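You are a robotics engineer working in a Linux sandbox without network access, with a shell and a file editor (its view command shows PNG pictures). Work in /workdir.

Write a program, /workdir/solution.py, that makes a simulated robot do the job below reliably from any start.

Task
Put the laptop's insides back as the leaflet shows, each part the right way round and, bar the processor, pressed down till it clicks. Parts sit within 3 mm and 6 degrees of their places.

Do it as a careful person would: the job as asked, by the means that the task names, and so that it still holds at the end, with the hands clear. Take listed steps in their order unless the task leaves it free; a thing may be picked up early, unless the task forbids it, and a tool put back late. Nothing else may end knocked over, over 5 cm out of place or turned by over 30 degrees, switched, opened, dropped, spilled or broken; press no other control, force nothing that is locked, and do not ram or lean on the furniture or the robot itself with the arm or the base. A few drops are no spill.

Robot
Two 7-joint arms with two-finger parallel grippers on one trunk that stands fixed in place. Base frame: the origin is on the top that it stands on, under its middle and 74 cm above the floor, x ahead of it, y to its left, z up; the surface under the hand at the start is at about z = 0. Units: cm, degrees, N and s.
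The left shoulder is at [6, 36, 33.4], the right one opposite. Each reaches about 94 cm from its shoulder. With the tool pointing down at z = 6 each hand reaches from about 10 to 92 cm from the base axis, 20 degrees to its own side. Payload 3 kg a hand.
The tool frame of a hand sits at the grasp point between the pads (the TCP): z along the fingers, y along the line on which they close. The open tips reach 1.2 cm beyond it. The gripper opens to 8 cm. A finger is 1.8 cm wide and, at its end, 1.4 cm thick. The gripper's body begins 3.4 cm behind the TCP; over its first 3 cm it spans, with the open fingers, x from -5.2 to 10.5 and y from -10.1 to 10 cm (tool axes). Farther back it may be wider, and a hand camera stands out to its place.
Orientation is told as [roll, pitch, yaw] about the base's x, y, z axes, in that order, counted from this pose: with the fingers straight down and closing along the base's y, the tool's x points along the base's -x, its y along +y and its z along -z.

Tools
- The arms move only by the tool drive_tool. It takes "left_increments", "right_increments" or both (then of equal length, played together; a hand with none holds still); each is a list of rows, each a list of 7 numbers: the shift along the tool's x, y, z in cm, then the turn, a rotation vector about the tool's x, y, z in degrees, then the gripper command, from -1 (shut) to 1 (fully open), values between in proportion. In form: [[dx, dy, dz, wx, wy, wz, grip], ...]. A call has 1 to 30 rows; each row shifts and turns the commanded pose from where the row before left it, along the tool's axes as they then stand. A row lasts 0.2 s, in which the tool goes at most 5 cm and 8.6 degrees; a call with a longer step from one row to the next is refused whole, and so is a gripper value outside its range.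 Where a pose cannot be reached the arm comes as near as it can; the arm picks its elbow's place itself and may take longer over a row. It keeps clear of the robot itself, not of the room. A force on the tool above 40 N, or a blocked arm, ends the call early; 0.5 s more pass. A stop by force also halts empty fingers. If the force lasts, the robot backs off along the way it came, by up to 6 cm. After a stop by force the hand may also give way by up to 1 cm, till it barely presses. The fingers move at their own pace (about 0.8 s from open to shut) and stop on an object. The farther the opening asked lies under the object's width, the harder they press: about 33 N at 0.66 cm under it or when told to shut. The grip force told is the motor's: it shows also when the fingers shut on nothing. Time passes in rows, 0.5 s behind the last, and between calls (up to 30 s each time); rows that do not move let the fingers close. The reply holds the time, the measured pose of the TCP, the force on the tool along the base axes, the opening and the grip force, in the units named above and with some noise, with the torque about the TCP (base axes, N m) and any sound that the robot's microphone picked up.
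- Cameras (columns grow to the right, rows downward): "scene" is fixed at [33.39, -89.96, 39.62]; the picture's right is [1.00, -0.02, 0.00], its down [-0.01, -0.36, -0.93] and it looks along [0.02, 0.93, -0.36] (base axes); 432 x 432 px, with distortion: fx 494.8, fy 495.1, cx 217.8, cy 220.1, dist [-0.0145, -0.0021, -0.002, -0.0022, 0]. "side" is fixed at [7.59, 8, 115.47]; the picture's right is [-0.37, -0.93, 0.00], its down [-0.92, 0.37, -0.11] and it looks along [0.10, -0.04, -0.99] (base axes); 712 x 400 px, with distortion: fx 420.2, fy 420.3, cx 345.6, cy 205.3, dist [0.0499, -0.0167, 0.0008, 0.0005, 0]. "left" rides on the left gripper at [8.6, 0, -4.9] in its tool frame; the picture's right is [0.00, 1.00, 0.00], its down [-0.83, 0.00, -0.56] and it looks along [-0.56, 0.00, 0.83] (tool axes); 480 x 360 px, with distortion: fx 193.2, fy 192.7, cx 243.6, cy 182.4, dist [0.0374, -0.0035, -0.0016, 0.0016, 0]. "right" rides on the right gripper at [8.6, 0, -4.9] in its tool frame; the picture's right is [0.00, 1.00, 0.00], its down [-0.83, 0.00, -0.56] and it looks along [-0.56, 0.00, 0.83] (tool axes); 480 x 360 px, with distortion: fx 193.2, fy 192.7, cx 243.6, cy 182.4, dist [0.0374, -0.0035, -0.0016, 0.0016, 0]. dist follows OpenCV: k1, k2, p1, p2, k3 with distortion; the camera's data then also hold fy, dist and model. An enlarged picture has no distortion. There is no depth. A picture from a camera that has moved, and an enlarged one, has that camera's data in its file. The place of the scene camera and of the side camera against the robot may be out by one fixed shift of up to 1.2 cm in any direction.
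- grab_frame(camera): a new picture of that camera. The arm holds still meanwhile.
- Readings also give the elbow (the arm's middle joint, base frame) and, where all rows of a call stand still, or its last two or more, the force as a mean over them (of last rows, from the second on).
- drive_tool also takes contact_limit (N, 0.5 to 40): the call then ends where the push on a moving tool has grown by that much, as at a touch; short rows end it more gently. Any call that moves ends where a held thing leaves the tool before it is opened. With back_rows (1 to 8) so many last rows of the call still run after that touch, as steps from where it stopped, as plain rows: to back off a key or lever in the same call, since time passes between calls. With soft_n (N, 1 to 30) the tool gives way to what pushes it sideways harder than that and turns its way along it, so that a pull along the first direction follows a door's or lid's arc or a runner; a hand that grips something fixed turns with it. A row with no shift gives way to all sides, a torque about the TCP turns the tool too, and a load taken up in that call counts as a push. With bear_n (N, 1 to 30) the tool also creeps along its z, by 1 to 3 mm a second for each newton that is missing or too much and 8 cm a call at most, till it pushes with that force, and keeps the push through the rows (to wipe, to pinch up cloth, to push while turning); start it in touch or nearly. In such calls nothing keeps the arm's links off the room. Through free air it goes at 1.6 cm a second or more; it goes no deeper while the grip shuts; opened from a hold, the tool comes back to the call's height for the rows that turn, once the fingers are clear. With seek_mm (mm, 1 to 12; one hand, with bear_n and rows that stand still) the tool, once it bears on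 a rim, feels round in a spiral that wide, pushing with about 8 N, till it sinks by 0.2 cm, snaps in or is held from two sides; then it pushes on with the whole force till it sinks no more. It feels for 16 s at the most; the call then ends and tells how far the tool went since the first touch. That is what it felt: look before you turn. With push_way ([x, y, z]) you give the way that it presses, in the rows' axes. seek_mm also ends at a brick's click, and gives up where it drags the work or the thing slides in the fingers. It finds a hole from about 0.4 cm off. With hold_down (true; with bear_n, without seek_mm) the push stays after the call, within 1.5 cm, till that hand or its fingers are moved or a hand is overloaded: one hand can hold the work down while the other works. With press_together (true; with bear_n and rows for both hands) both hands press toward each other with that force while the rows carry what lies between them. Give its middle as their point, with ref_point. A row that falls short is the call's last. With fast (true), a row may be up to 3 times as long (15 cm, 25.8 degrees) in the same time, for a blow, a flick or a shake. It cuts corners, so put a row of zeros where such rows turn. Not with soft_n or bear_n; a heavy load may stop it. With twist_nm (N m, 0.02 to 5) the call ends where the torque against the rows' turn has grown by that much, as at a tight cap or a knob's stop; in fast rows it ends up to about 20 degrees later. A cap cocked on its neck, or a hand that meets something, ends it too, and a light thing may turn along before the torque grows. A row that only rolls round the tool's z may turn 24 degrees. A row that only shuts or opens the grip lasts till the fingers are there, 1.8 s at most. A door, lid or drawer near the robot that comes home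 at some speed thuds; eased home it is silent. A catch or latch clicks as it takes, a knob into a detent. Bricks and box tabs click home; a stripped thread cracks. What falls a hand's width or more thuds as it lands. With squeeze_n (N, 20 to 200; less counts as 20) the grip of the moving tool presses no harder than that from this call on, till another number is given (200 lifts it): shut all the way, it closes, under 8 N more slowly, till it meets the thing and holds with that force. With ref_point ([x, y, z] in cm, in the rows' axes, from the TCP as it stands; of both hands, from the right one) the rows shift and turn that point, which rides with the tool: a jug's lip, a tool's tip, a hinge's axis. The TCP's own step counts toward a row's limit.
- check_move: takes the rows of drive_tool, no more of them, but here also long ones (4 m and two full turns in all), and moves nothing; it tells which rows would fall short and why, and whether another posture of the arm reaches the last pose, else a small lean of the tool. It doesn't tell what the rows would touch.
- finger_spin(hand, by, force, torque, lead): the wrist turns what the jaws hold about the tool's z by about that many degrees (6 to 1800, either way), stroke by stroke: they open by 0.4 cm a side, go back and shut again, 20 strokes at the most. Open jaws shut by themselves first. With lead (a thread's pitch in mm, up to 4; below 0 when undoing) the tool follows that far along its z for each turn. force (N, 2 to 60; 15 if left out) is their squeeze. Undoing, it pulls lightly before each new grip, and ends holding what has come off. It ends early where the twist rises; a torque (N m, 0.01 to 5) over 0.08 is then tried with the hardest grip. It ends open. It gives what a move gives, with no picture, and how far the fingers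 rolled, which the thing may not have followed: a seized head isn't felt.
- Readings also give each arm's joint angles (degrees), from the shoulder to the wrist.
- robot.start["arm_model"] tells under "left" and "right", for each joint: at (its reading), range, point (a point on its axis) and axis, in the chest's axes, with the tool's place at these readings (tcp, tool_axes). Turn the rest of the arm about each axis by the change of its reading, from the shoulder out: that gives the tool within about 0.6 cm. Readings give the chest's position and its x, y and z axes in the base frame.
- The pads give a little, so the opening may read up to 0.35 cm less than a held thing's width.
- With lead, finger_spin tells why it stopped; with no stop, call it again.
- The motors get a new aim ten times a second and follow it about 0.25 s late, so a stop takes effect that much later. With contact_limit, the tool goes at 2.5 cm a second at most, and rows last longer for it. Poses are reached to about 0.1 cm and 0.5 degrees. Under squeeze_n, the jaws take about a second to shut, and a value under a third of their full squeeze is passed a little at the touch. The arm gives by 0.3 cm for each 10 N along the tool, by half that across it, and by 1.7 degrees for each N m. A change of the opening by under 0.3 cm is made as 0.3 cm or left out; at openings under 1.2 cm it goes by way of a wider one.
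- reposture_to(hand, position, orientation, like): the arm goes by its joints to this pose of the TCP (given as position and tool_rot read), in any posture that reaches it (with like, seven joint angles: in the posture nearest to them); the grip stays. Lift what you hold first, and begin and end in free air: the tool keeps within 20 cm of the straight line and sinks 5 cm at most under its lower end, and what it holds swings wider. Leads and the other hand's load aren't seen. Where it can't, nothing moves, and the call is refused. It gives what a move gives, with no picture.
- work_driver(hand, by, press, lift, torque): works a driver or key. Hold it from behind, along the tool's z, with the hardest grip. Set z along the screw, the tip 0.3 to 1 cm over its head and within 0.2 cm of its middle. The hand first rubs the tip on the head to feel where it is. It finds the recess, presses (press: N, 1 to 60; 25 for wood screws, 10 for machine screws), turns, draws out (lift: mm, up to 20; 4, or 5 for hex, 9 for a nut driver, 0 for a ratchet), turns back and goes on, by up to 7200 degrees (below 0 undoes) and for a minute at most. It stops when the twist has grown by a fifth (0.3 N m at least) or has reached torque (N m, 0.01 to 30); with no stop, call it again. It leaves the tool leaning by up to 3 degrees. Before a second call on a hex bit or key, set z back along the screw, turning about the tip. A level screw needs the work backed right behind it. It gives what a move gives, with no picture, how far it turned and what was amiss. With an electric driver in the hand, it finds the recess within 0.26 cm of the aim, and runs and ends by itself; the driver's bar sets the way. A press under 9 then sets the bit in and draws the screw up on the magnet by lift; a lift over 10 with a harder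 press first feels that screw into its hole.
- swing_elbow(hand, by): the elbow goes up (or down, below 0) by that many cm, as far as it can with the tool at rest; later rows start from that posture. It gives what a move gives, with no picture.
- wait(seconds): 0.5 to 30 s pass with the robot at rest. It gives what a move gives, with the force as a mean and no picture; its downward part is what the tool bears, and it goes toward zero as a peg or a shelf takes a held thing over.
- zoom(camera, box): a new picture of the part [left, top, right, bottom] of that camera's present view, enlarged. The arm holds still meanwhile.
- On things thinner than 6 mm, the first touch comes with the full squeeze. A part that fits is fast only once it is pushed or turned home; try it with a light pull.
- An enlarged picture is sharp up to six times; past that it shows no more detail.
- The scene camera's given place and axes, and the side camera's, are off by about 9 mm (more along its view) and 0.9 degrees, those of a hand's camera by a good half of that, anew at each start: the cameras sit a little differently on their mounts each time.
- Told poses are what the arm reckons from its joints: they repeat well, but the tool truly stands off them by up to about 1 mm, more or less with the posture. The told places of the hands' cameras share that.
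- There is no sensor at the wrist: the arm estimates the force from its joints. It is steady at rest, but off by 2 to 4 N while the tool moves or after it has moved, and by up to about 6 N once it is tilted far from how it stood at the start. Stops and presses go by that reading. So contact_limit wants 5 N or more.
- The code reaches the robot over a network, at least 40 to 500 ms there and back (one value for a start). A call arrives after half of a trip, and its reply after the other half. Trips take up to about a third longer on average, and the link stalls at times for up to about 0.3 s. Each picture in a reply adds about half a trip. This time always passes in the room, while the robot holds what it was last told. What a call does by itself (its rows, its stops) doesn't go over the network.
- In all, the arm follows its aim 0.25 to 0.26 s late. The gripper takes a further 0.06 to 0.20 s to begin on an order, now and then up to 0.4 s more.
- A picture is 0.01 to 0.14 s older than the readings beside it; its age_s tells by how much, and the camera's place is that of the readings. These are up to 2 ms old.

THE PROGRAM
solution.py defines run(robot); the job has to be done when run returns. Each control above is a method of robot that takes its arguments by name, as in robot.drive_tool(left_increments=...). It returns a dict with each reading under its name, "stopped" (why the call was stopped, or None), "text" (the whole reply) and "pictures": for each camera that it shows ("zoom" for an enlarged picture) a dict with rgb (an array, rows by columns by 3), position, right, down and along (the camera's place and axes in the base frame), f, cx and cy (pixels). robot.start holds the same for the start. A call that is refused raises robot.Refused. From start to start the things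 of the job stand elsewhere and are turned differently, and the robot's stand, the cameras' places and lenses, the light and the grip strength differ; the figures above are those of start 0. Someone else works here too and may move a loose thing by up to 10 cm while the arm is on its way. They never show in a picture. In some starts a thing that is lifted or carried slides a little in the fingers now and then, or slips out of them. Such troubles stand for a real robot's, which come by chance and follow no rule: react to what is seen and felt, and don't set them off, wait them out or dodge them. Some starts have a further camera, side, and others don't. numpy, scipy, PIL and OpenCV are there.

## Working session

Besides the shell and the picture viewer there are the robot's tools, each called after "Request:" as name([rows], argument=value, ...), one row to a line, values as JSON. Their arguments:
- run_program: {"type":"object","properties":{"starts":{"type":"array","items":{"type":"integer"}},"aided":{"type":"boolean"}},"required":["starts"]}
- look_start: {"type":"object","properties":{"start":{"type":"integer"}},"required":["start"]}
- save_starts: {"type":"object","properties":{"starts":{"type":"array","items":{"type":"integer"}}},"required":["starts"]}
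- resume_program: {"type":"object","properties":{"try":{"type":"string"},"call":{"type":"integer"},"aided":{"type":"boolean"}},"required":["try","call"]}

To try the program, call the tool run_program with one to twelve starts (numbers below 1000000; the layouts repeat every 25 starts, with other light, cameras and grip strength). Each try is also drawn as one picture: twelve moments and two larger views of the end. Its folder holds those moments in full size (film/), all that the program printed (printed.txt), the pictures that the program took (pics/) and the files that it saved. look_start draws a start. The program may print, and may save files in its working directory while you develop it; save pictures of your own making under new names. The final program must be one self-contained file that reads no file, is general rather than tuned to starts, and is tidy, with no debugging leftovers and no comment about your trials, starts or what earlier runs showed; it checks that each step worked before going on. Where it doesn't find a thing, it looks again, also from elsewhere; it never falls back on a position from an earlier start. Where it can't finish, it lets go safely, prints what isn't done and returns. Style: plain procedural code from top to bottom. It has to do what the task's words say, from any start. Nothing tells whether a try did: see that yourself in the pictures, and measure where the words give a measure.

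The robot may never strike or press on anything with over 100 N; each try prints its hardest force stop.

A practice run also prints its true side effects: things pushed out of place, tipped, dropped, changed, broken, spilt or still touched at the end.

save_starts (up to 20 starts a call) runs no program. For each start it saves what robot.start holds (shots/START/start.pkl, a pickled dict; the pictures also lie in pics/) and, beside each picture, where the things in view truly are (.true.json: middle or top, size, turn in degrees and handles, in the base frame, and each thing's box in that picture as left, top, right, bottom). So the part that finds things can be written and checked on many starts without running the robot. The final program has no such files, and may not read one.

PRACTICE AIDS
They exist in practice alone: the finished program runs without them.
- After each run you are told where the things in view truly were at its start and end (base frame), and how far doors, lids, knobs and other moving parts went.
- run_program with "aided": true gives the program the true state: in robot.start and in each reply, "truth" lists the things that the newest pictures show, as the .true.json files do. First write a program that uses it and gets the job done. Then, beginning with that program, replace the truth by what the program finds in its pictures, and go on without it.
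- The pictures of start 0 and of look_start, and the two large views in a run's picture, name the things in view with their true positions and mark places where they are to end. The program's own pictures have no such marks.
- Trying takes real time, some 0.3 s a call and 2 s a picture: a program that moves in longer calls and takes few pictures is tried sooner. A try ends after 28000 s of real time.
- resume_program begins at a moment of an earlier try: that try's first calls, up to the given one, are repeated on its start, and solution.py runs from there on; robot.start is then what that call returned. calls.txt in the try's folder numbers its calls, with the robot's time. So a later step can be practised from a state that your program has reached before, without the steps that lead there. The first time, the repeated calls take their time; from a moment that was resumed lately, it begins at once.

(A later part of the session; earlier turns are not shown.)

```bash
cd /workdir && cat src/j_wedge.py src/k_job.py
```

```text
# ---------------------------------------------------------------- a processor that is caught under the case
# Between the case and its tray, a processor gives way only slowly, under a steady push. Till it reaches the wall, just
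# its mirror-like die shows through the floor.

SUNKEN, DIE_TOP, CARD_TOP = 0.84, 1.23, 1.14
DIE, CARD = np.array([0.625, 0.79]), np.array([1.75, 1.75])
CORNERS = np.array([(1, 1, 0), (1, -1, 0), (-1, -1, 0), (-1, 1, 0)])
SLIP = 0.2  # the share of a stroke by which the fingertips creep over the processor


def inset(frame, half, points):
    """How far inside a rectangle the points lie."""
    return np.min(half - np.abs(apply(inverse(frame), points)[..., :2]), axis=-1)


def under_case(pose, half=CARD):
    """How far each corner of the processor, or of its die, lies inside the outline of the case."""
    return inset(ROOM.frame, CASE_EDGE, apply(pose, CORNERS * [*half, 0]))


def overlap_with_case(pose):
    return max(under_case(pose).max(), inset(pose, CARD, apply(ROOM.frame, CORNERS * [*CASE_EDGE, 0])).max())


def grid_round(middle, reach, cell):
    x, y = np.meshgrid(*[cell * np.arange(-round(half / cell), round(half / cell) + 1) for half in reach], indexing="ij")
    return np.stack([x, y, 0 * x], -1) + middle


def traces(views, points, cell):
    """Where the die glints in the floor, and where the card shows beside the case: 1 for, -1 against, 0 hidden."""
    heights = cv2.dilate(ROOM.fixed, np.ones((3, 3)))
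    ground = height_at(heights, points)
    floor, glints, beside, greens = [], [], [], []
    for view in views:
        coarse = points[::4, ::4]
        seen = unhidden(Record(**{**vars(view), "hiding": view.hiding[:1]}), coarse.reshape(-1, 3)).reshape(coarse.shape[:2])
        seen = cv2.erode(np.uint8(seen), np.ones((5, 5))).repeat(4, 0).repeat(4, 1)[:len(points), :points.shape[1]] > 0
        rays = camera_of(view)[:3, 3] - points
        for rise in (0.1, 0.25, 0.45, 0.7):
            seen &= height_at(heights, points + rise * rays / rays[..., 2:]) < DIE_TOP + rise
        colours = colours_at(view, project(view, points), 0.7)
        level, weight = np.log(colours + 25), np.float32(seen & (np.abs(ground - 1.2) < 0.02))[..., None]
        blurred = cv2.blur(np.dstack([level * weight, weight]), (int(5 / cell),) * 2)
        floor.append(weight)
        glints.append(level - blurred[..., :3] / (blurred[..., 3:] + 1e-6))
        red, green, blue = np.moveaxis(level, -1, 0)
        beside.append(seen & (ground < 1.1) & (red - blue < 0.6))
        greens.append(beside[-1] * np.clip((green - np.maximum(red, blue)) / 0.12 - 0.3, 0, 1))
    count = np.sum(floor, axis=0)
    mean, square = (np.sum(np.multiply(floor, np.power(glints, power)), axis=0) / (count + 1e-6) for power in (1, 2))
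    glint = np.mean(square - np.where(mean > 0, 0.7, 0.97) * mean ** 2, axis=-1)
    die = (count[..., 0] > 1) * (glint - 0.045 ** 2) / (glint + 0.045 ** 2)
    return np.float32(die), np.float32((2 * np.sum(greens, axis=0) - np.sum(beside, axis=0)) / np.maximum(np.sum(beside, axis=0), 1))


def sunken_pose(views, middle, reach, cell):
    """The pose of a processor under the case that suits the views best, or None."""
    points = grid_round([*middle[:2], 1.2], reach, cell)
    die, card = traces(views, points, cell)
    patch, found = grid_round(0, (3, 3), cell), []
    for yaw in np.arange(0, 180, 60 * cell):
        score = 0
        for trace, half, hole in ((die, DIE, 0), (card, CARD, inset(turn(z=yaw), DIE, patch) > 0)):
            depth = inset(turn(z=yaw), half, patch)
            score += cv2.filter2D(trace, -1, np.clip(0.5 + depth / cell, 0, 1) - hole, borderType=cv2.BORDER_CONSTANT)
            score -= cv2.filter2D(np.maximum(trace, 0), -1, 0.6 * (np.abs(depth + 0.25) < 0.2), borderType=cv2.BORDER_CONSTANT)
        place = points.reshape(-1, 3)[score.argmax()]
        found.append(Record(cost=-score.max() * cell ** 2, pose=shift(*place[:2], SUNKEN) @ turn(z=yaw)))
    best = cheapest(found)
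    return best.pose if best.cost < -0.35 else None


def ways_out(pose, maps, ducking):
    """Straight strokes that bring the processor out, the best first. Pressed on its card, it ducks under pads and walls."""
    cell, reach = 0.2, np.array([16, 21])
    points = grid_round(ROOM.frame[:3, 3], reach, cell)
    depth, tall = inset(ROOM.frame, CASE_EDGE, points), height_at(maps.plain, points) > 1.25
    room = distance_transform_edt(~(tall & (depth < -0.2)), cell) - 1.2
    if not ducking:
        room = np.minimum(room, distance_transform_edt(~(tall & (depth > 0.35)), cell))
    toll = 1 + 3 * np.clip(1.7 - room, 0, 1) + 40 * np.clip(0.7 - room, 0, 0.7)
    left = np.where(depth < -3, 0.0, 1e4)
    for _ in range(120):
        for step in [(i, j) for i in range(-2, 3) for j in range(-2, 3) if np.gcd(i, j) == 1]:
            left = np.minimum(left, np.roll(left, step, (0, 1)) + cell * np.hypot(*step) * toll)
    strokes = []
    for angle in range(0, 360, 15):
        for length in (0.35, 0.5, 0.8, 1.3, 2, 3, 4.5):
            step = apply(turn(z=angle), [length, 0, 0])
            line = (np.linspace(pose[:3, 3], pose[:3, 3] + step, 20) - points[0, 0])[:, :2].T / cell
            tolls, lefts = (map_coordinates(values, line, order=1, mode="nearest") for values in (toll, left))
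            strokes.append(((lefts[0] - lefts[-1]) / (tolls.mean() * (length + 0.2)), step))
    return [(gain, step) for gain, step in sorted(strokes, key=lambda stroke: -stroke[0]) if gain > 0.3]


def fingertip_settings(part):
    """Ways to set the shut fingertips on the processor, flat or on their edge, the handiest first."""
    settings = []
    for yaw in heading_of(ROOM.frame @ DOWN)[0] + np.arange(0, 360, 45):
        for pitch in (0, 8, -8, 22, 38):
            lean = turn(z=yaw) @ on_tip_edge(pitch)
            tips = apply(lean, finger_points(0))
            sole = apply(turn(z=yaw), grid_round(0, (0 if pitch else 0.6, 1.2), 0.2).reshape(-1, 3))
            for hand in HANDS:
                tool = shift(*part.pose[:2, 3], DIE_TOP) @ lean
                cost = strain_at(hand, tool) + abs(pitch) / 25 + 2 * (hand != ROBOT.busy) + gap(tool, tool_pose(hand))[1] / 200
                settings.append(Record(hand=hand, lean=lean, tips=tips[tips[:, 2] < 0.9][::2], sole=sole, flat=pitch == 0,
                                       cost=cost + worn(part, hand, tool) / 2))
    return sorted((setting for setting in settings if setting.cost < 6), key=lambda setting: setting.cost)


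def plan_stroke(part, stalled):
    """Where to set the shut fingertips on the caught processor, and how far to push it; or None."""
    maps, pose, settings = height_maps(part), part.pose, fingertip_settings(part)
    for half, top in ((CARD, CARD_TOP), (DIE, DIE_TOP))[int(under_case(pose).min() > -0.3):]:
        ways = ways_out(pose, maps, half is CARD)
        for flat in (False,) if half is CARD else (True, False):
            for gain, step in ways:
                alike = [plan for plan in stalled if plan.top == top and gap(plan.pose, pose)[0] < 0.5 and unit(plan.step) @ unit(step) > 0.95]
                if len(alike) > 2 or flat and gain < 0.65 * ways[0][0] or half is DIE and under_case(shift(*step) @ pose, DIE).min() < -0.1:
                    continue
                plan = cheapest(stroke_on(pose, half, top, step, setting, maps) for setting in settings if setting.flat == flat)
                if plan:
                    return plan
    return None


def stroke_on(pose, half, top, step, setting, maps):
    """The best plan for this step with the fingertips set so on this face of the processor, or None."""
    spots = grid_round([*pose[:2, 3], top], (2.4, 2.4), 0.1).reshape(-1, 3)
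    spots = spots[(inset(pose, half, spots) > -0.6) & (height_at(maps.sharp, spots) < top) & (inset(ROOM.frame, TRAY_EDGE, spots + step) > 0)]
    soles = spots[:, None] + setting.sole
    depth = np.minimum(inset(pose, half, soles), inset(pose, half, soles + SLIP * step))
    bearing_on = depth > 0.08
    count = bearing_on.sum(1) / (4 if setting.flat else 1)
    middles = (bearing_on[..., None] * soles).sum(1) / np.maximum(bearing_on.sum(1), 1)[:, None]
    cost = np.abs(np.cross(unit(step), middles - pose[:3, 3])[:, 2]) + 0.5 * np.linalg.norm(middles - spots, axis=1)
    cost += 3 * np.maximum(0, 0.35 - depth.max(1)) + 3 / np.maximum(count, 0.01)
    order = np.argsort(cost)
    spots, cost = spots[order[count[order] >= 3]], cost[order[count[order] >= 3]]
    for share in (1, 0, *np.arange(0.35, np.linalg.norm(step), 0.35) / np.linalg.norm(step)):
        tips = spots[:, None] + share * step + setting.tips
        free = np.all(tips[..., 2] > height_at(maps.sharp, tips), axis=1)
        spots, cost = spots[free], cost[free]
    if not len(spots):
        return None
    tool = shift(*spots[0]) @ setting.lean
    if min(room_below(maps.wide, moved, PALM_POINTS) for moved in (tool, shift(*step) @ tool)) < 0.3:
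        return None
    return Record(hand=setting.hand, tool=tool, step=step, pose=pose, top=top, flat=setting.flat, cost=setting.cost + cost[0])


def stroke(plan):
    """Bears on the processor and pushes it along, till the stroke is done or it stalls. Tells how far it came."""
    hand, way, length = plan.hand, unit(plan.step), np.linalg.norm(plan.step)
    push, load = (22, 27) if plan.top == CARD_TOP else (22, 25.5) if plan.flat else (19, 22)
    touch(hand, plan.tool, [shift(*plan.step) @ plan.tool])
    start, gone = tool_pose(hand)[:3, 3], [0.0]
    stopped = any(press_with(hand, -load * UP) for _ in range(3))
    while not stopped and gone[-1] < length - 0.04 and (len(gone) < 18 or gone[-1] - gone[-13] > 0.05):
        aim = unit((start + (gone[-1] + 1) * way - tool_pose(hand)[:3, 3]) * [1, 1, 0])
        stopped = press_with(hand, push * aim - load * UP, *((60, 0) if len(gone) < 4 else (110, 8)))
        gone.append((tool_pose(hand)[:3, 3] - start) @ way)
    for force in (load, load, 15, 5, 0):
        if np.linalg.norm(ROBOT.now[hand + "_force"]) > max(force, 5):
            press_with(hand, -force * UP)
    lift(hand, 4)
    return gone[-1] * way * (1 - SLIP)


def watch_sunken(part):
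    """Looks closely, from above and aslant, for the processor under the case. Tells whether it is near where it should be."""
    place = part.pose[:3, 3] + 0.8 * UP
    views = views_of(place, 15, 11, leaning=28) + views_of(place, 16, 12, (-0.4, 0.4), leaning=4)
    pose = sunken_pose(views, place, (4.5, 4.5), 0.05) if views else None
    part.pose = part.pose if pose is None else pose
    part.doubt = doubt_about(part.pose, part.pose, np.array([0.3, 0.3, 0.3, 8, 8, 5]))
    return pose is not None


def is_caught(part):
    return overlap_with_case(part.pose) > 0 and middle_of(part)[2] < 1.3 and tilt_of(part.pose) < 10


def is_found_caught(part, views):
    """Searches for the processor in the open and, in these and further views, under the case. Tells whether it is there."""
    for round_number in range(1, 5):
        if part.pose is not None and examine(part) and not is_caught(part):
            return False
        views = views or [view for x, y in ((-10, -5), (-10, 5), (0, 5), (0, -5), (10, -5), (10, 5)) for leaning in (28, 4)
                          for view in views_of(apply(ROOM.frame, [x, y, 2]), 20, 22, (-0.4, 0.4), leaning=leaning)]
        part.pose, views = sunken_pose(views, ROOM.frame[:3, 3], (14.5, 19.5), 0.1), []
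        if part.pose is not None and watch_sunken(part):
            return is_caught(part)
        survey(round_number)
    raise Trouble("the processor was not found")


def free_processor(part, views):
    """Works the processor out from under the case, if it is caught there."""
    caught, stalled = is_found_caught(part, views), []
    for _ in range(90):
        if not caught:
            return
        plan, near = plan_stroke(part, stalled), neighbours(part)
        if not plan and not near:
            break
        try:
            if plan:
                part.pose = shift(*stroke(plan)) @ part.pose
            else:
                set_aside(near)
        except Trouble:
            let_go(ROBOT.busy)
        caught = is_caught(part) if watch_sunken(part) else is_found_caught(part, [])
        if plan and difference(part.pose, plan.pose)[:3] @ unit(plan.step) < 0.12:
            part.tried.append((plan.hand, plan.tool))
            stalled.append(plan)
    raise Trouble("the processor does not come out from under the case")
# ---------------------------------------------------------------- the job

def is_in_seat(part, height):
    """Whether the part is in its place, the right way round, and stands no more than that above it."""
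    step = difference(part.pose, nearest_seat(ROBOT.busy, part))
    turned = 0 if part.name == "coin cell" else abs(step[5])
    lean = np.radians(tilt_of(part.pose)) * part.kind.size / 4
    return np.linalg.norm(step[:2]) < 0.24 and turned < 5 and step[2] + lean < height


def move(part, to_seat):
    """Brings the part to its seat, if that is asked for and can be done, or else to open ground. Tells whether it moved."""
    maps = height_maps(part)
    grips = ways_to_pick(part, maps)
    for _ in range(8):
        plan = plan_to_seat(part, grips, maps) if to_seat else None
        if plan is None or plan.cost > 7:
            plan = cheapest([plan, plan_aside(part, grips, maps)])
        if plan is None:
            return False
        part.tried.append((plan.hand, part.pose @ tool_on(plan.grip, plan.depth)))
        try:
            go_above(part, plan)
        except Trouble:
            continue
        pick_up(part, plan)
        put_down(part, plan)
        return True
    return False


def loose_parts(without):
    return [part for part in ROOM.parts if not part.seated and part.pose is not None and part is not without]


def in_the_way(part):
    """The loose parts that lie on this part or on its seat."""
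    seat = raised(nearest_seat(ROBOT.busy, part), -2)
    poses = [part.pose] + [shift(x, y) @ seat for x in (-0.6, 0.6) for y in (-0.6, 0.6)]
    return [other for other in loose_parts(part) if any(lies_over(other, part.kind.body, pose) for pose in poses)]


def set_aside(parts):
    """Takes the first of these parts that can be moved to open ground. Tells whether there was one."""
    return any(examine(other) and move(other, False) for other in parts)


def neighbours(part):
    def distance(other):
        return np.linalg.norm(apply(other.pose, other.kind.points)[:, None] - apply(part.pose, part.kind.points), axis=2).min()

    return sorted((other for other in loose_parts(part) if distance(other) < 4), key=distance)


def work_on(part):
    """Takes one step toward having the part in place. Tells whether it is."""
    if part.name == "processor" and is_in_seat(part, 0.16):
        return True
    if part.name != "processor" and is_in_seat(part, 0.7 if part.name == "heat sink" else 0.45) and part.presses < 2:
        part.presses += 1
        part.pose = nearest_seat(ROBOT.busy, part)
        press_home(part)
        return part.clicked
    part.presses = 0
    if not (set_aside(in_the_way(part)) or move(part, True) or set_aside(neighbours(part)) or slide(part)):
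        raise Trouble(f"there is no way to grip the {part.name}")
    return False


def make_fast():
    """When a part was heard to spring from its catch, presses all the seated parts down again."""
    if ROBOT.popped:
        for part in ROOM.parts:
            if part.seated and part.name != "processor":
                press_home(part)
        ROBOT.popped = False


def install(part):
    reason = "it does not go home"
    for _ in range(20):
        locate(part)
        try:
            make_fast()
            if work_on(part):
                part.seated, part.pose = True, nearest_seat(ROBOT.busy, part)
                make_fast()
                return
        except Trouble as trouble:
            reason = trouble
            let_go(ROBOT.busy)
    raise Trouble(f"the {part.name} is not in place; the last hitch was that {reason}")


def inspect():
    """Looks over the filled case, and marks the parts that are not as they should be."""
    views = [view for x in (-9, 9) for view in views_of(apply(ROOM.frame, [x, 0, 2]), 22, 26, (-0.3, 0.3))]
    for part in ROOM.parts:
        if part.name != "processor":
            others = [(other.kind.body, other.pose) for other in ROOM.parts if other is not part and other.name != "main board"]
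            seen = [Record(**{**vars(view), "hiding": view.hiding + others}) for view in views]
            part.doubt = doubt_about(part.pose, part.pose, np.array([0.15, 0.15, 0.15, 2, 2, 2]))
            part.pose = fit(part.kind.body, part.pose, seen, part.doubt, (0.4, 0.25, 0.15))
            part.seated = evidence(part.kind.body, part.pose, seen) > 0.2 and is_in_seat(part, 0.3)


def run(robot):
    ROBOT.api, ROBOT.now = robot, robot.start
    ROOM.parts = [new_part(kind, seat) for kind in KINDS for seat in kind.seats]
    try:
        rough = find_case()
        furnish(rough)
        views = calibrate("right", rough)
        views += calibrate("left", ROOM.case["right"])
        furnish(nudged(ROOM.case["left"], difference(ROOM.case["right"], ROOM.case["left"]) / 2), find_leaflet())
        survey(0)
        free_processor(ROOM.parts[1], views)
        for _ in range(2):
            for part in ROOM.parts:
                if not part.seated:
                    install(part)
            inspect()
            if all(part.seated for part in ROOM.parts):
                break
    except Trouble as trouble:
        print("Stopped:", trouble)
    for hand in HANDS:
        try:
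            let_go(hand)
            park(hand)
        except Trouble as trouble:
            print("Stopped:", trouble)
    missing = [part.name for part in ROOM.parts if not part.seated]
    print("Not done: " + ", ".join(missing) if missing else "All parts are in place.")
```

```bash
cd /workdir && cat src/a_geom.py src/d_arm.py src/e_room.py
```

```text
"""Puts a laptop's insides back into its case, in the order of the leaflet.

Lengths are in cm. A pose is a 4 x 4 matrix. In the frame of the case and of each
seated part, x points to the right, y away from the robot and z up.
"""
from types import SimpleNamespace as Record

import cv2
import numpy as np
from scipy.ndimage import distance_transform_edt, map_coordinates, maximum_filter1d
from scipy.optimize import least_squares
from scipy.spatial import ConvexHull
from scipy.spatial.transform import Rotation

RANDOM = np.random.default_rng(0)
UP = np.array([0.0, 0.0, 1.0])


# ---------------------------------------------------------------- geometry

def unit(v):
    return v / np.maximum(np.linalg.norm(v, axis=-1, keepdims=True), 1e-9)


def dot(a, b):
    return np.sum(a * b, axis=-1)


def shift(x=0.0, y=0.0, z=0.0):
    pose = np.eye(4)
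    pose[:3, 3] = x, y, z
    return pose


def turn(x=0.0, y=0.0, z=0.0):
    """The pose turned by this rotation vector, in degrees."""
    pose = np.eye(4)
    pose[:3, :3] = Rotation.from_rotvec([x, y, z], degrees=True).as_matrix()
    return pose


def inverse(pose):
    return np.linalg.inv(pose)


def apply(pose, points):
    return np.asarray(points, float) @ pose[:3, :3].T + pose[:3, 3]


def rotation_of(pose):
    return Rotation.from_matrix(pose[:3, :3]).as_rotvec(degrees=True)


def nudged(pose, step):
    """The pose shifted by step[:3] and turned about its own origin by step[3:], in base axes."""
    result = turn(*step[3:]) @ pose
    result[:3, 3] = pose[:3, 3] + step[:3]
    return result


def difference(pose, start):
    """The step that nudges start to pose."""
    return np.r_[pose[:3, 3] - start[:3, 3], rotation_of(pose @ inverse(start))]


def gap(pose, other):
    """Distance and angle between two poses."""
    step = difference(pose, other)
    return np.linalg.norm(step[:3]), np.linalg.norm(step[3:])


def tilt_of(pose):
    return np.degrees(np.arccos(np.clip(pose[2, 2], -1, 1)))


# ---------------------------------------------------------------- shapes

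def box(x0, x1, y0, y1, z0, z1, colour):
    """A solid is its corners and its colour. One without colour only hides and blocks."""
    return np.array([(x, y, z) for x in (x0, x1) for y in (y0, y1) for z in (z0, z1)], float), colour


def slab(x, y, width, depth, z0, z1, colour):
    return box(x - width / 2, x + width / 2, y - depth / 2, y + depth / 2, z0, z1, colour)


def rod(start, end, radius, colour):
    start, end = np.array(start, float), np.array(end, float)
    along = unit(end - start)
    across = unit(np.cross(along, [0.0, 1.0, 0.0] if abs(along[2]) > 0.9 else UP))
    angles = np.arange(16)[:, None] * np.pi / 8
    ring = radius * (np.cos(angles) * across + np.sin(angles) * np.cross(along, across))
    return np.r_[start + ring, end + ring], colour


def disc(x, y, radius, z0, z1, colour):
    return rod((x, y, z0), (x, y, z1), radius, colour)


def prism(outline, z0, z1, colour):
    return np.array([(x, y, z) for x, y in outline for z in (z0, z1)], float), colour


def joined(*solids):
    return np.concatenate([corners for corners, _ in solids]), None


def shape(solids):
    """Faces and edges of a set of convex solids."""
    planes, owner, ends, sides = [], [], [], []
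    for index, (corners, _) in enumerate(solids):
        hull = ConvexHull(corners)
        _, first, face = np.unique(np.round(hull.equations, 5), axis=0, return_index=True, return_inverse=True)
        face = face.ravel() + len(planes)
        planes += list(hull.equations[first])
        owner += [index] * len(first)
        for a, triangle in enumerate(hull.simplices):
            for k, b in enumerate(hull.neighbors[a]):
                if face[a] < face[b]:
                    ends.append(corners[np.delete(triangle, k)])
                    sides.append((face[a], face[b]))
    owner = np.array(owner)
    corners = np.concatenate([corners for corners, _ in solids])
    colours = np.array([colour or (np.nan,) * 3 for _, colour in solids], float)
    rounding = np.array([min(0.1 * np.ptp(corners, axis=0).min(), 0.12) for corners, _ in solids])
    return Record(solids=solids, rounding=rounding[owner], planes=np.array(planes), owner=owner, ends=np.array(ends),
                  sides=np.array(sides), first=np.searchsorted(owner, np.arange(len(solids))), colours=colours[owner],
                  corners=corners, low=corners.min(0), high=corners.max(0))


def cast(body, origins, rays):
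    """How far each ray goes till it meets the body, and which face it meets (-1 for none)."""
    rays = np.broadcast_to(rays, np.broadcast_shapes(np.shape(origins), np.shape(rays)))
    if len(rays) * len(body.planes) > 4e5:
        halves = zip(np.array_split(np.broadcast_to(origins, rays.shape), 2), np.array_split(rays, 2))
        return tuple(map(np.concatenate, zip(*[cast(body, *half) for half in halves])))
    normals = body.planes[:, :3].T.astype(np.float32)
    slope = rays.astype(np.float32) @ normals
    slope[np.abs(slope) < 1e-7] = 1e-7
    crossing = -(np.float32(origins) @ normals + np.float32(body.planes[:, 3])) / slope
    entering = np.where(slope < 0, crossing, -np.inf)
    near = np.maximum.reduceat(entering, body.first, axis=1)
    far = np.minimum.reduceat(np.where(slope > 0, crossing, np.inf), body.first, axis=1)
    near[(near > far) | (far < 0)] = np.inf
    face = np.where(body.owner == near.argmin(1)[:, None], entering, -np.inf).argmax(1)
    depth = near.min(1)
    return depth, np.where(np.isfinite(depth), face, -1)
# ---------------------------------------------------------------- the arms

HANDS = ("right", "left")
SIDE = {"right": -1, "left": 1}
JOINT_RANGE = np.array([[-164, 164], [-99, 99], [-164, 164], [6, 174], [-164, 164], [-33, 179], [-209, 119]])
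TIP = 1.24  # from the grasp point to the fingertips
CAMERA = np.array([[0, -0.83, -0.56, 8.6], [1, 0, 0, 0], [0, -0.56, 0.83, -4.9], [0, 0, 0, 1]])
DOWN = turn(y=180)
KEEP_OFF = np.array([(0, -6, -5.4, 13.8), (0, 6, -5.4, 13.8), (-1.5, 0, -5.3, 13.8), (8.8, 0, -5.5, 11.2), (0, 0, -22, 15.1)])
ROBOT = Record(api=None, now=None, busy=None, opening={"left": 8.0, "right": 8.0}, held={"left": None, "right": None},
               clicks=0, popped=False)


class Trouble(Exception):
    """A step did not go as it should."""


def call(control, **arguments):
    reply = getattr(ROBOT.api, control)(**arguments)
    if "time_s" in reply and "left_position" in reply:
        ROBOT.now = reply
    heard = " ".join(line for line in reply["text"].splitlines() if line.startswith("heard"))
    ROBOT.clicks += "snap" in heard or "click" in heard
    ROBOT.popped |= "pop" in heard
    return reply


def tool_pose(hand):
    pose = shift(*ROBOT.now[hand + "_position"])
    pose[:3, :3] = Rotation.from_euler("xyz", ROBOT.now[hand + "_tool_rot"], degrees=True).as_matrix()
    return pose @ DOWN


def pointing(place, yaw, pitch=0.0):
    """Tool pose with the fingers down; pitch swings them toward the camera's side."""
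    return shift(*place) @ turn(z=yaw) @ turn(y=pitch) @ DOWN


def shoulder(hand):
    return np.array([6.0, 36.0 * SIDE[hand], 33.4])


def bearing(hand, place):
    return np.degrees(np.arctan2(*(place - shoulder(hand))[1::-1]))


def signed_angle(a, b, axis):
    return np.degrees(np.arctan2(dot(np.cross(a, b), axis), dot(a, b)))


def off_body(hand, points):
    """How far each point is from the arms' feet and from the trunk, which the hand may come nearer to."""
    posts = ((6, 36 * SIDE[hand], 1), (6, -36 * SIDE[hand], 0), (0, 0, 5.5))
    return np.min([np.hypot(points[:, 0] - x, points[:, 1] - y) + leeway for x, y, leeway in posts], axis=0)


def posture(hand, pose):
    """The easiest elbow-up posture that reaches the tool pose, or None."""
    base, mirror = shoulder(hand), -SIDE[hand]
    x, y, z = pose[:3, :3].T
    roll = np.arange(-200, 111, 5.0)
    outward = np.outer(-np.cos(np.radians(roll)), x) + np.outer(np.sin(np.radians(mirror * roll)), y)
    wrist = pose[:3, 3] - 20.7 * z - 8.8 * outward
    wrist_axis = np.cross(outward, z)
    span = np.linalg.norm(base - wrist, axis=1)
    home = (base - wrist) / span[:, None]
    upper, fore = np.hypot(31.6, 8.25), np.hypot(38.4, 8.25)
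    upper_crank, fore_crank = np.arctan2(8.25, 31.6), np.arctan2(8.25, 38.4)
    flat = home - dot(home, wrist_axis)[:, None] * wrist_axis
    with np.errstate(invalid="ignore", divide="ignore"):
        bend = np.pi + upper_crank + fore_crank - np.arccos((upper ** 2 + fore ** 2 - span ** 2) / (2 * upper * fore))
        opening = np.arccos((fore ** 2 + span ** 2 - upper ** 2) / (2 * fore * span)) + fore_crank
        cosine = (np.cos(opening) / np.linalg.norm(flat, axis=1))[:, None]
        back = unit(flat) * cosine + np.cross(wrist_axis, unit(flat)) * np.sqrt(1 - cosine ** 2)
        elbow_axis = unit(np.cross(home, back))
        elbow = wrist + 38.4 * back - 8.25 * np.cross(elbow_axis, back)
        rising = unit(elbow - base) * np.cos(upper_crank) - np.cross(elbow_axis, unit(elbow - base)) * np.sin(upper_crank)
        facing = unit(np.cross(elbow_axis, UP) * [1, 1, 0])
        lean = np.sign(dot(rising, facing))[:, None]
        heading = unit(lean * rising * [1, 1, 0] + 0.02 * facing)
        joints = np.c_[mirror * np.degrees(np.arctan2(heading[:, 1], heading[:, 0])),
                       lean[:, 0] * np.degrees(np.arccos(rising[:, 2])),
                       mirror * signed_angle(np.cross(UP, heading), elbow_axis, rising), np.degrees(bend),
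                       mirror * signed_angle(elbow_axis, wrist_axis, -back), signed_angle(-back, z, wrist_axis), roll]
    margin = np.minimum(joints - JOINT_RANGE[:, 0], JOINT_RANGE[:, 1] - joints)
    swing = np.degrees(np.abs(np.arcsin(elbow_axis[:, 2])))
    strain = swing / 25 + 2 * np.sum(np.maximum(0, 1 - margin / 22) ** 2, axis=1) + np.maximum(0, 75 - joints[:, 3]) / 20
    possible = (margin.min(1) > 3) & (joints[:, 3] > 45) & (swing < 35) & (wrist[:, 2] > 9) & (off_body(hand, wrist) > 16)
    room = np.min(off_body(hand, apply(pose, KEEP_OFF[:, :3])) - KEEP_OFF[:, 3])
    if not possible.any() or room < -0.2:
        return None
    best = np.argmin(np.where(possible, strain, np.inf))
    return Record(joints=joints[best], elbow=elbow[best], wrist=wrist[best], strain=strain[best] + max(0, 1.2 - room))


def is_twisted(hand):
    """Whether the arm has wound itself into a posture that limits its reach."""
    joints = ROBOT.now[hand + "_joint angles"]
    return abs(joints[0]) > 125 or abs(joints[2]) > 80


def rows_along(hand, start, poses, pace=4.5, swing=8.0):
    rows = []
    for goal in poses:
        distance, angle = gap(goal, start)
        if distance < 0.01 and angle < 0.05 and (rows or goal is not poses[-1]):
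            continue
        count = int(max(1, np.ceil(distance / pace), np.ceil(angle / swing)))
        step = difference(goal, start) / count
        for _ in range(count):
            rows.append([*map(float, np.r_[step[:3] @ start[:3, :3], step[3:] @ start[:3, :3]]), ROBOT.opening[hand] / 4 - 1])
            start = nudged(start, step)
    return rows


def drive(hand, *poses, pace=4.5, **options):
    """Moves the tool straight through the poses. Tells why it was stopped, if it was."""
    rows = rows_along(hand, tool_pose(hand), poses, pace)
    for first in range(0, len(rows), 30):
        stopped = call("drive_tool", **{hand + "_increments": rows[first:first + 30]}, **options)["stopped"]
        if stopped:
            return stopped
    return None


def in_reach(hand, poses):
    """Asks the robot whether the tool can go straight through these poses from where it is."""
    picked = [poses[index] for index in np.unique(np.round(np.linspace(0, len(poses) - 1, 30)).astype(int))]
    rows = rows_along(hand, tool_pose(hand), picked, pace=400, swing=360)
    text = call("check_move", **{hand + "_increments": rows})["text"]
    if "no clear posture" in text:
        raise Trouble(f"the {hand} hand cannot reach {poses[-1][:3, 3].round()}")
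    return "every row is in reach" in text


def set_fingers(hand, opening, **options):
    ROBOT.opening[hand] = float(np.clip(opening, 0, 8))
    call("drive_tool", **{hand + "_increments": [[0, 0, 0, 0, 0, 0, ROBOT.opening[hand] / 4 - 1]]}, **options)
    return ROBOT.now[hand + "_grip_width"]


def look(hand, target, width):
    """An enlarged picture that takes in about that many cm round the target."""
    local = apply(inverse(tool_pose(hand) @ CAMERA), target)
    half = int(np.clip(97 * width / max(local[2], 1) * np.linalg.norm(local) / max(local[2], 1), 40, 236)) // 4 * 4
    extent = np.array([half, half * 3 // 4])
    middle = np.clip([242, 181] + 193 * local[:2] / max(local[2], 1), extent, [480, 360] - extent).astype(int)
    reply = call("zoom", camera=hand, box=[*map(int, middle - extent), *map(int, middle + extent)])
    return view_of(reply["pictures"]["zoom"], hand)
# ---------------------------------------------------------------- the room, and moving through it

CELL, CORNER, MAP_SIZE = 0.1, np.array([-20.0, -100.0]), (1150, 1950)
ROOM = Record(fixed=np.zeros(MAP_SIZE, np.float32), tall=[], frame=None, case={}, parts=[])


def stamp(heights, body, pose):
    """Raises the height map to the top of the body."""
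    planes = body.planes @ inverse(pose)
    for index, (corners, _) in enumerate(body.solids):
        cells = (apply(pose, corners)[:, :2] - CORNER) / CELL
        (x0, y0), (x1, y1) = np.clip([cells.min(0), cells.max(0) + 2], 0, MAP_SIZE).astype(int)
        x, y = CORNER[0] + CELL * np.arange(x0, x1)[:, None], CORNER[1] + CELL * np.arange(y0, y1)
        top, bottom = np.inf, -np.inf
        for a, b, c, d in planes[body.owner == index]:
            level = -(a * x + b * y + d - 0.03 * np.hypot(a, b)) / (c if abs(c) > 1e-6 else 1e-6)
            top, bottom = (np.minimum(top, level), bottom) if c > -1e-6 else (top, np.maximum(bottom, level))
        heights[x0:x1, y0:y1] = np.maximum(heights[x0:x1, y0:y1], np.where(top > bottom, top, 0))


def height_maps(without=None):
    """The heights of all that is known: as they are, and widened by margins."""
    heights = ROOM.fixed.copy()
    for part in ROOM.parts:
        if part.pose is not None and part is not without:
            stamp(heights, part.kind.body, part.pose)
    return Record(plain=heights, **{name: cv2.dilate(heights, np.ones((cells, cells)))
                                    for name, cells in (("sharp", 3), ("roomy", 7), ("wide", 21))})


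def height_at(heights, points):
    cells = np.clip((points[..., :2] - CORNER) / CELL + 0.5, 0, np.array(MAP_SIZE) - 1).astype(int)
    return heights[cells[..., 0], cells[..., 1]]


def room_below(heights, pose, points):
    points = apply(pose, points)
    return float(np.min(points[:, 2] - height_at(heights, points)))


def skin(solids, spacing):
    """Points all over the outside of the solids."""
    found = []
    for corners, _ in solids:
        for a, b, c in corners[ConvexHull(corners).simplices]:
            count = int(np.linalg.norm([a - b, b - c, c - a], axis=1).max() / spacing) + 2
            u, v = np.mgrid[:count + 1, :count + 1].reshape(2, -1, 1) / count
            found.append((a + u * (b - a) + v * (c - a))[(u + v)[:, 0] < 1.001])
    found = np.concatenate(found)
    return found[np.unique(np.round(found / spacing * 1.2), axis=0, return_index=True)[1]]


FINGER = [joined(box(-0.75, 0.75, 0, 1.4, 1.2, TIP, None), box(-0.9, 0.9, 0, 1.4, -1.0, 1.1, None)),
          joined(box(-0.9, 0.9, 0.8, 1.4, -1.1, -1.0, None), box(-1.05, 1.05, 1.0, 2.7, -3.4, -2.8, None))]
PALM = [joined(box(-1.4, 1.4, -9.8, 9.8, -3.5, -3.4, None), box(-3.1, 3.1, -10.3, 10.3, -12.5, -9, None)),
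        box(-5.6, -3, -1.8, 1.8, -11.5, -6, None),
        joined(*[box(x, x + 0.1, -1.5, 1.5, z, z + 0.1, None) for x, z in ((10.5, -5.8), (12.5, -9), (7.6, -7.2), (3, -13))]),
        disc(0, 0, 6.5, -26, -12, None)]
FINGER_POINTS = np.r_[skin(FINGER, 0.25), FINGER[0][0]]
PALM_POINTS = skin(PALM, 1.5)


def finger_points(opening):
    one = FINGER_POINTS + [0, opening / 2, 0]
    return np.r_[one, one * [1, -1, 1]]


def hand_shape(opening):
    fingers = [((corners + [0, opening / 2, 0]) * [1, side, 1], None) for corners, _ in FINGER for side in (-1, 1)]
    return shape(fingers + PALM[:1])


def outer_points(hand):
    """Points on the hand and on what it holds, in the tool frame."""
    points = np.r_[PALM_POINTS, finger_points(ROBOT.opening[hand])[::12]]
    load = ROBOT.held[hand]
    return points if load is None else np.r_[points, apply(load.part.in_hand, load.part.kind.points)]


def heading_of(pose):
    """The tool's turn about the upright, and its lean apart from that turn."""
    lean = pose @ DOWN
    yaw = np.degrees(np.arctan2(lean[1, 0] - lean[0, 1], lean[0, 0] + lean[1, 1]))
    return yaw, rotation_of(turn(z=-yaw) @ lean)


def way_across(hand, start, goal, roll, band):
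    """Poses from start to goal that keep off the shoulder, within a band of x and within the wrist's range."""
    ends = np.array([start[:3, 3], goal[:3, 3]])
    (yaw, lean), (last_yaw, last_lean) = heading_of(start), heading_of(goal)
    spin = bearing(hand, ends[1]) - bearing(hand, ends[0]) + SIDE[hand] * (roll - ROBOT.now[hand + "_joint angles"][6])
    spin += (last_yaw - yaw - spin + 180) % 360 - 180
    radii = np.linalg.norm((ends - shoulder(hand))[:, :2], axis=1)
    count = int(max(1, np.ceil(np.linalg.norm(ends[1] - ends[0]) / 4), np.ceil(max(abs(spin), *np.abs(last_lean - lean)) / 7.5)))
    poses = []
    for share in np.linspace(0, 1, count + 1):
        place = ends[0] + share * (ends[1] - ends[0])
        outward = (place - shoulder(hand)) * [1, 1, 0]
        least = min(radii[0] + share * (radii[1] - radii[0]), 34)
        x, y, _ = shoulder(hand) + unit(outward) * max(np.linalg.norm(outward), least)
        poses.append(shift(np.clip(x, *band), y, place[2]) @ turn(z=yaw + share * spin) @ turn(*(lean + share * (last_lean - lean))) @ DOWN)
    return [*between(start, poses[0]), *poses, *between(goal, poses[-1])[::-1]]


def between(start, end):
    count = int(np.ceil(gap(end, start)[0] / 4 - 0.01))
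    return [nudged(start, difference(end, start) * index / count) for index in range(count)]


def raised(pose, by):
    return shift(z=by) @ pose


def arrived(hand, goal):
    distance, angle = gap(tool_pose(hand), goal)
    return distance < 0.7 and angle < 3


def clear_ways(hand, goal, roll, maps):
    """Ways to above the goal that keep clear of all that is known and stay as low as they can: one in each band of x."""
    start, points = tool_pose(hand), outer_points(hand)
    if room_below(maps.wide, raised(start, 4), points) < 0:
        steps = [shift(*apply(turn(z=angle), [1.5, 0, 1])) @ start for angle in range(0, 360, 45)]
        start = max(steps, key=lambda pose: room_below(maps.wide, pose, points))
    for lowest, band in [(3, (-9, 90)), (3, (22, 52)), (3, (30, 45)), (3, (36, 38)), (17, (36, 38))]:
        way = way_across(hand, start, goal, roll, band)
        lifts = np.array([max(0, lowest - pose[2, 3], 1.9 - room_below(maps.wide, pose, points)) for pose in way])
        steps = np.abs(np.subtract.outer(*[np.arange(len(way))] * 2))
        lifts = np.max(lifts - 2.5 * np.maximum(steps - 1, 0), axis=1)
        if lifts.max() < 26:
            yield [raised(pose, lift) for pose, lift in zip(way, lifts)]


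def stretch(hand, maps):
    """Takes the hand into free air and the arm into its easiest posture."""
    free = pointing((40, 28 * SIDE[hand], 32), 0)
    joints = posture(hand, free).joints
    call("swing_elbow", hand=hand, by=25)
    way = next(clear_ways(hand, free, joints[6], maps), None)
    if way is None or drive(hand, *way, free) or gap(tool_pose(hand), free)[0] > 12:
        raise Trouble(f"the {hand} hand cannot get into free air")
    try:
        call("reposture_to", hand=hand, position=free[:3, 3].tolist(), orientation=[0, 0, 0], like=joints.tolist())
    except ROBOT.api.Refused:
        raise Trouble(f"the {hand} arm cannot take up its posture")


def travel(hand, goal, maps=None, onward=()):
    """Goes up, across and down to the goal, if the arm can go on from there to the onward poses."""
    maps, stance = maps or height_maps(), posture(hand, goal)
    if stance is None:
        raise Trouble(f"the {hand} hand cannot reach {goal[:3, 3].round()}")
    for stretched in (False, True):
        way = next((way for way in clear_ways(hand, goal, stance.joints[6], maps) if in_reach(hand, [*way, goal, *onward])), None)
        if way or stretched:
            break
        stretch(hand, maps)
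    if way is None:
        raise Trouble(f"the {hand} hand has no way to {goal[:3, 3].round()}")
    rise = difference(goal, way[-1])[2]
    stopped = drive(hand, *way, *[raised(goal, height) for height in (1.5, 0) if height <= abs(rise)])
    if not stopped and not arrived(hand, goal):
        stopped = drive(hand, goal, pace=2)
    if stopped or not arrived(hand, goal):
        raise Trouble(f"the {hand} hand did not get to {goal[:3, 3].round()}: {stopped or 'it fell short'}")


def gets_to(hand, goal, maps=None):
    try:
        travel(hand, goal, maps)
    except Trouble:
        return False
    return True


def park(hand):
    rest = pointing((36, 62 * SIDE[hand], 36), 40 * SIDE[hand])
    if gap(tool_pose(hand), rest)[0] > 3:
        travel(hand, rest)


def use(hand):
    """Takes the other hand out of the way and unwinds this arm."""
    ROBOT.busy = hand
    park(HANDS[hand == "right"])
    if is_twisted(hand):
        stretch(hand, height_maps())


def aimed_at(target, distance, yaw, pitch):
    """The tool pose whose camera sees the target from that distance, clear of the fingers."""
    pose = pointing((0, 0, 0), yaw, pitch)
    sight = apply(pose, [-np.sin(np.radians(28)), 0, np.cos(np.radians(28))])
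    return shift(*(target - distance * sight - apply(pose, CAMERA[:3, 3]))) @ pose


def within_reach(hand, pose, maps, clearance=2.0):
    return room_below(maps.wide, pose, outer_points(hand)) > clearance and posture(hand, pose)


def line_is_free(maps, eye, target):
    points = target + np.linspace(0.2, 1, 30)[:, None] * (eye - target)
    return bool(np.all(points[:, 2] > height_at(maps.plain, points)))


def vantage(hand, target, distance, maps, sidesteps=(0,), leaning=28, turned=0):
    """Tool poses, side by side, from which to look at the target; None if there are none."""
    choices = sorted((abs(pitch - leaning) / 12 + abs(yaw - turned) / 50, yaw, pitch)
                     for yaw in range(-150, 181, 30) for pitch in (28, 16, 40, 4, 52, -8, 64, -20))
    for _, yaw, pitch in choices:
        middle = aimed_at(target, distance, bearing(hand, target) + yaw, pitch)
        poses = [middle @ shift(y=sidestep) for sidestep in sidesteps]
        stances = [line_is_free(maps, (pose @ CAMERA)[:3, 3], target) and within_reach(hand, pose, maps) for pose in poses]
        if all(stance and stance.strain < 1.5 for stance in stances):
            return poses
    return None


def picture_of(hand, target, width):
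    view = look(hand, target, width)
    view.hiding = [(hand_shape(ROBOT.now[hand + "_grip_width"]), tool_pose(hand)), *ROOM.tall]
    return view


def hand_for(place):
    """The hand in use, unless the place lies well on the other hand's side."""
    return ROBOT.busy if SIDE[ROBOT.busy] * place[1] > -np.clip(0.6 * place[0], 8, 20) else HANDS[ROBOT.busy == "right"]


def views_of(target, distance, width, sidesteps=(0,), **preferences):
    """Pictures of a place from about that distance; none if no hand gets there."""
    maps, nearer = height_maps(), hand_for(target)
    for hand in (nearer, HANDS[nearer == "right"]):
        ROBOT.opening[hand] = 8
        for extra in (0, 5, 12):
            poses = vantage(hand, target, distance + extra, maps, np.multiply(sidesteps, distance + extra), **preferences)
            if not poses:
                continue
            try:
                use(hand)
                views = []
                for pose in poses:
                    travel(hand, pose, maps)
                    views.append(picture_of(hand, target, width))
                return views
            except Trouble:
                continue
    return []
```

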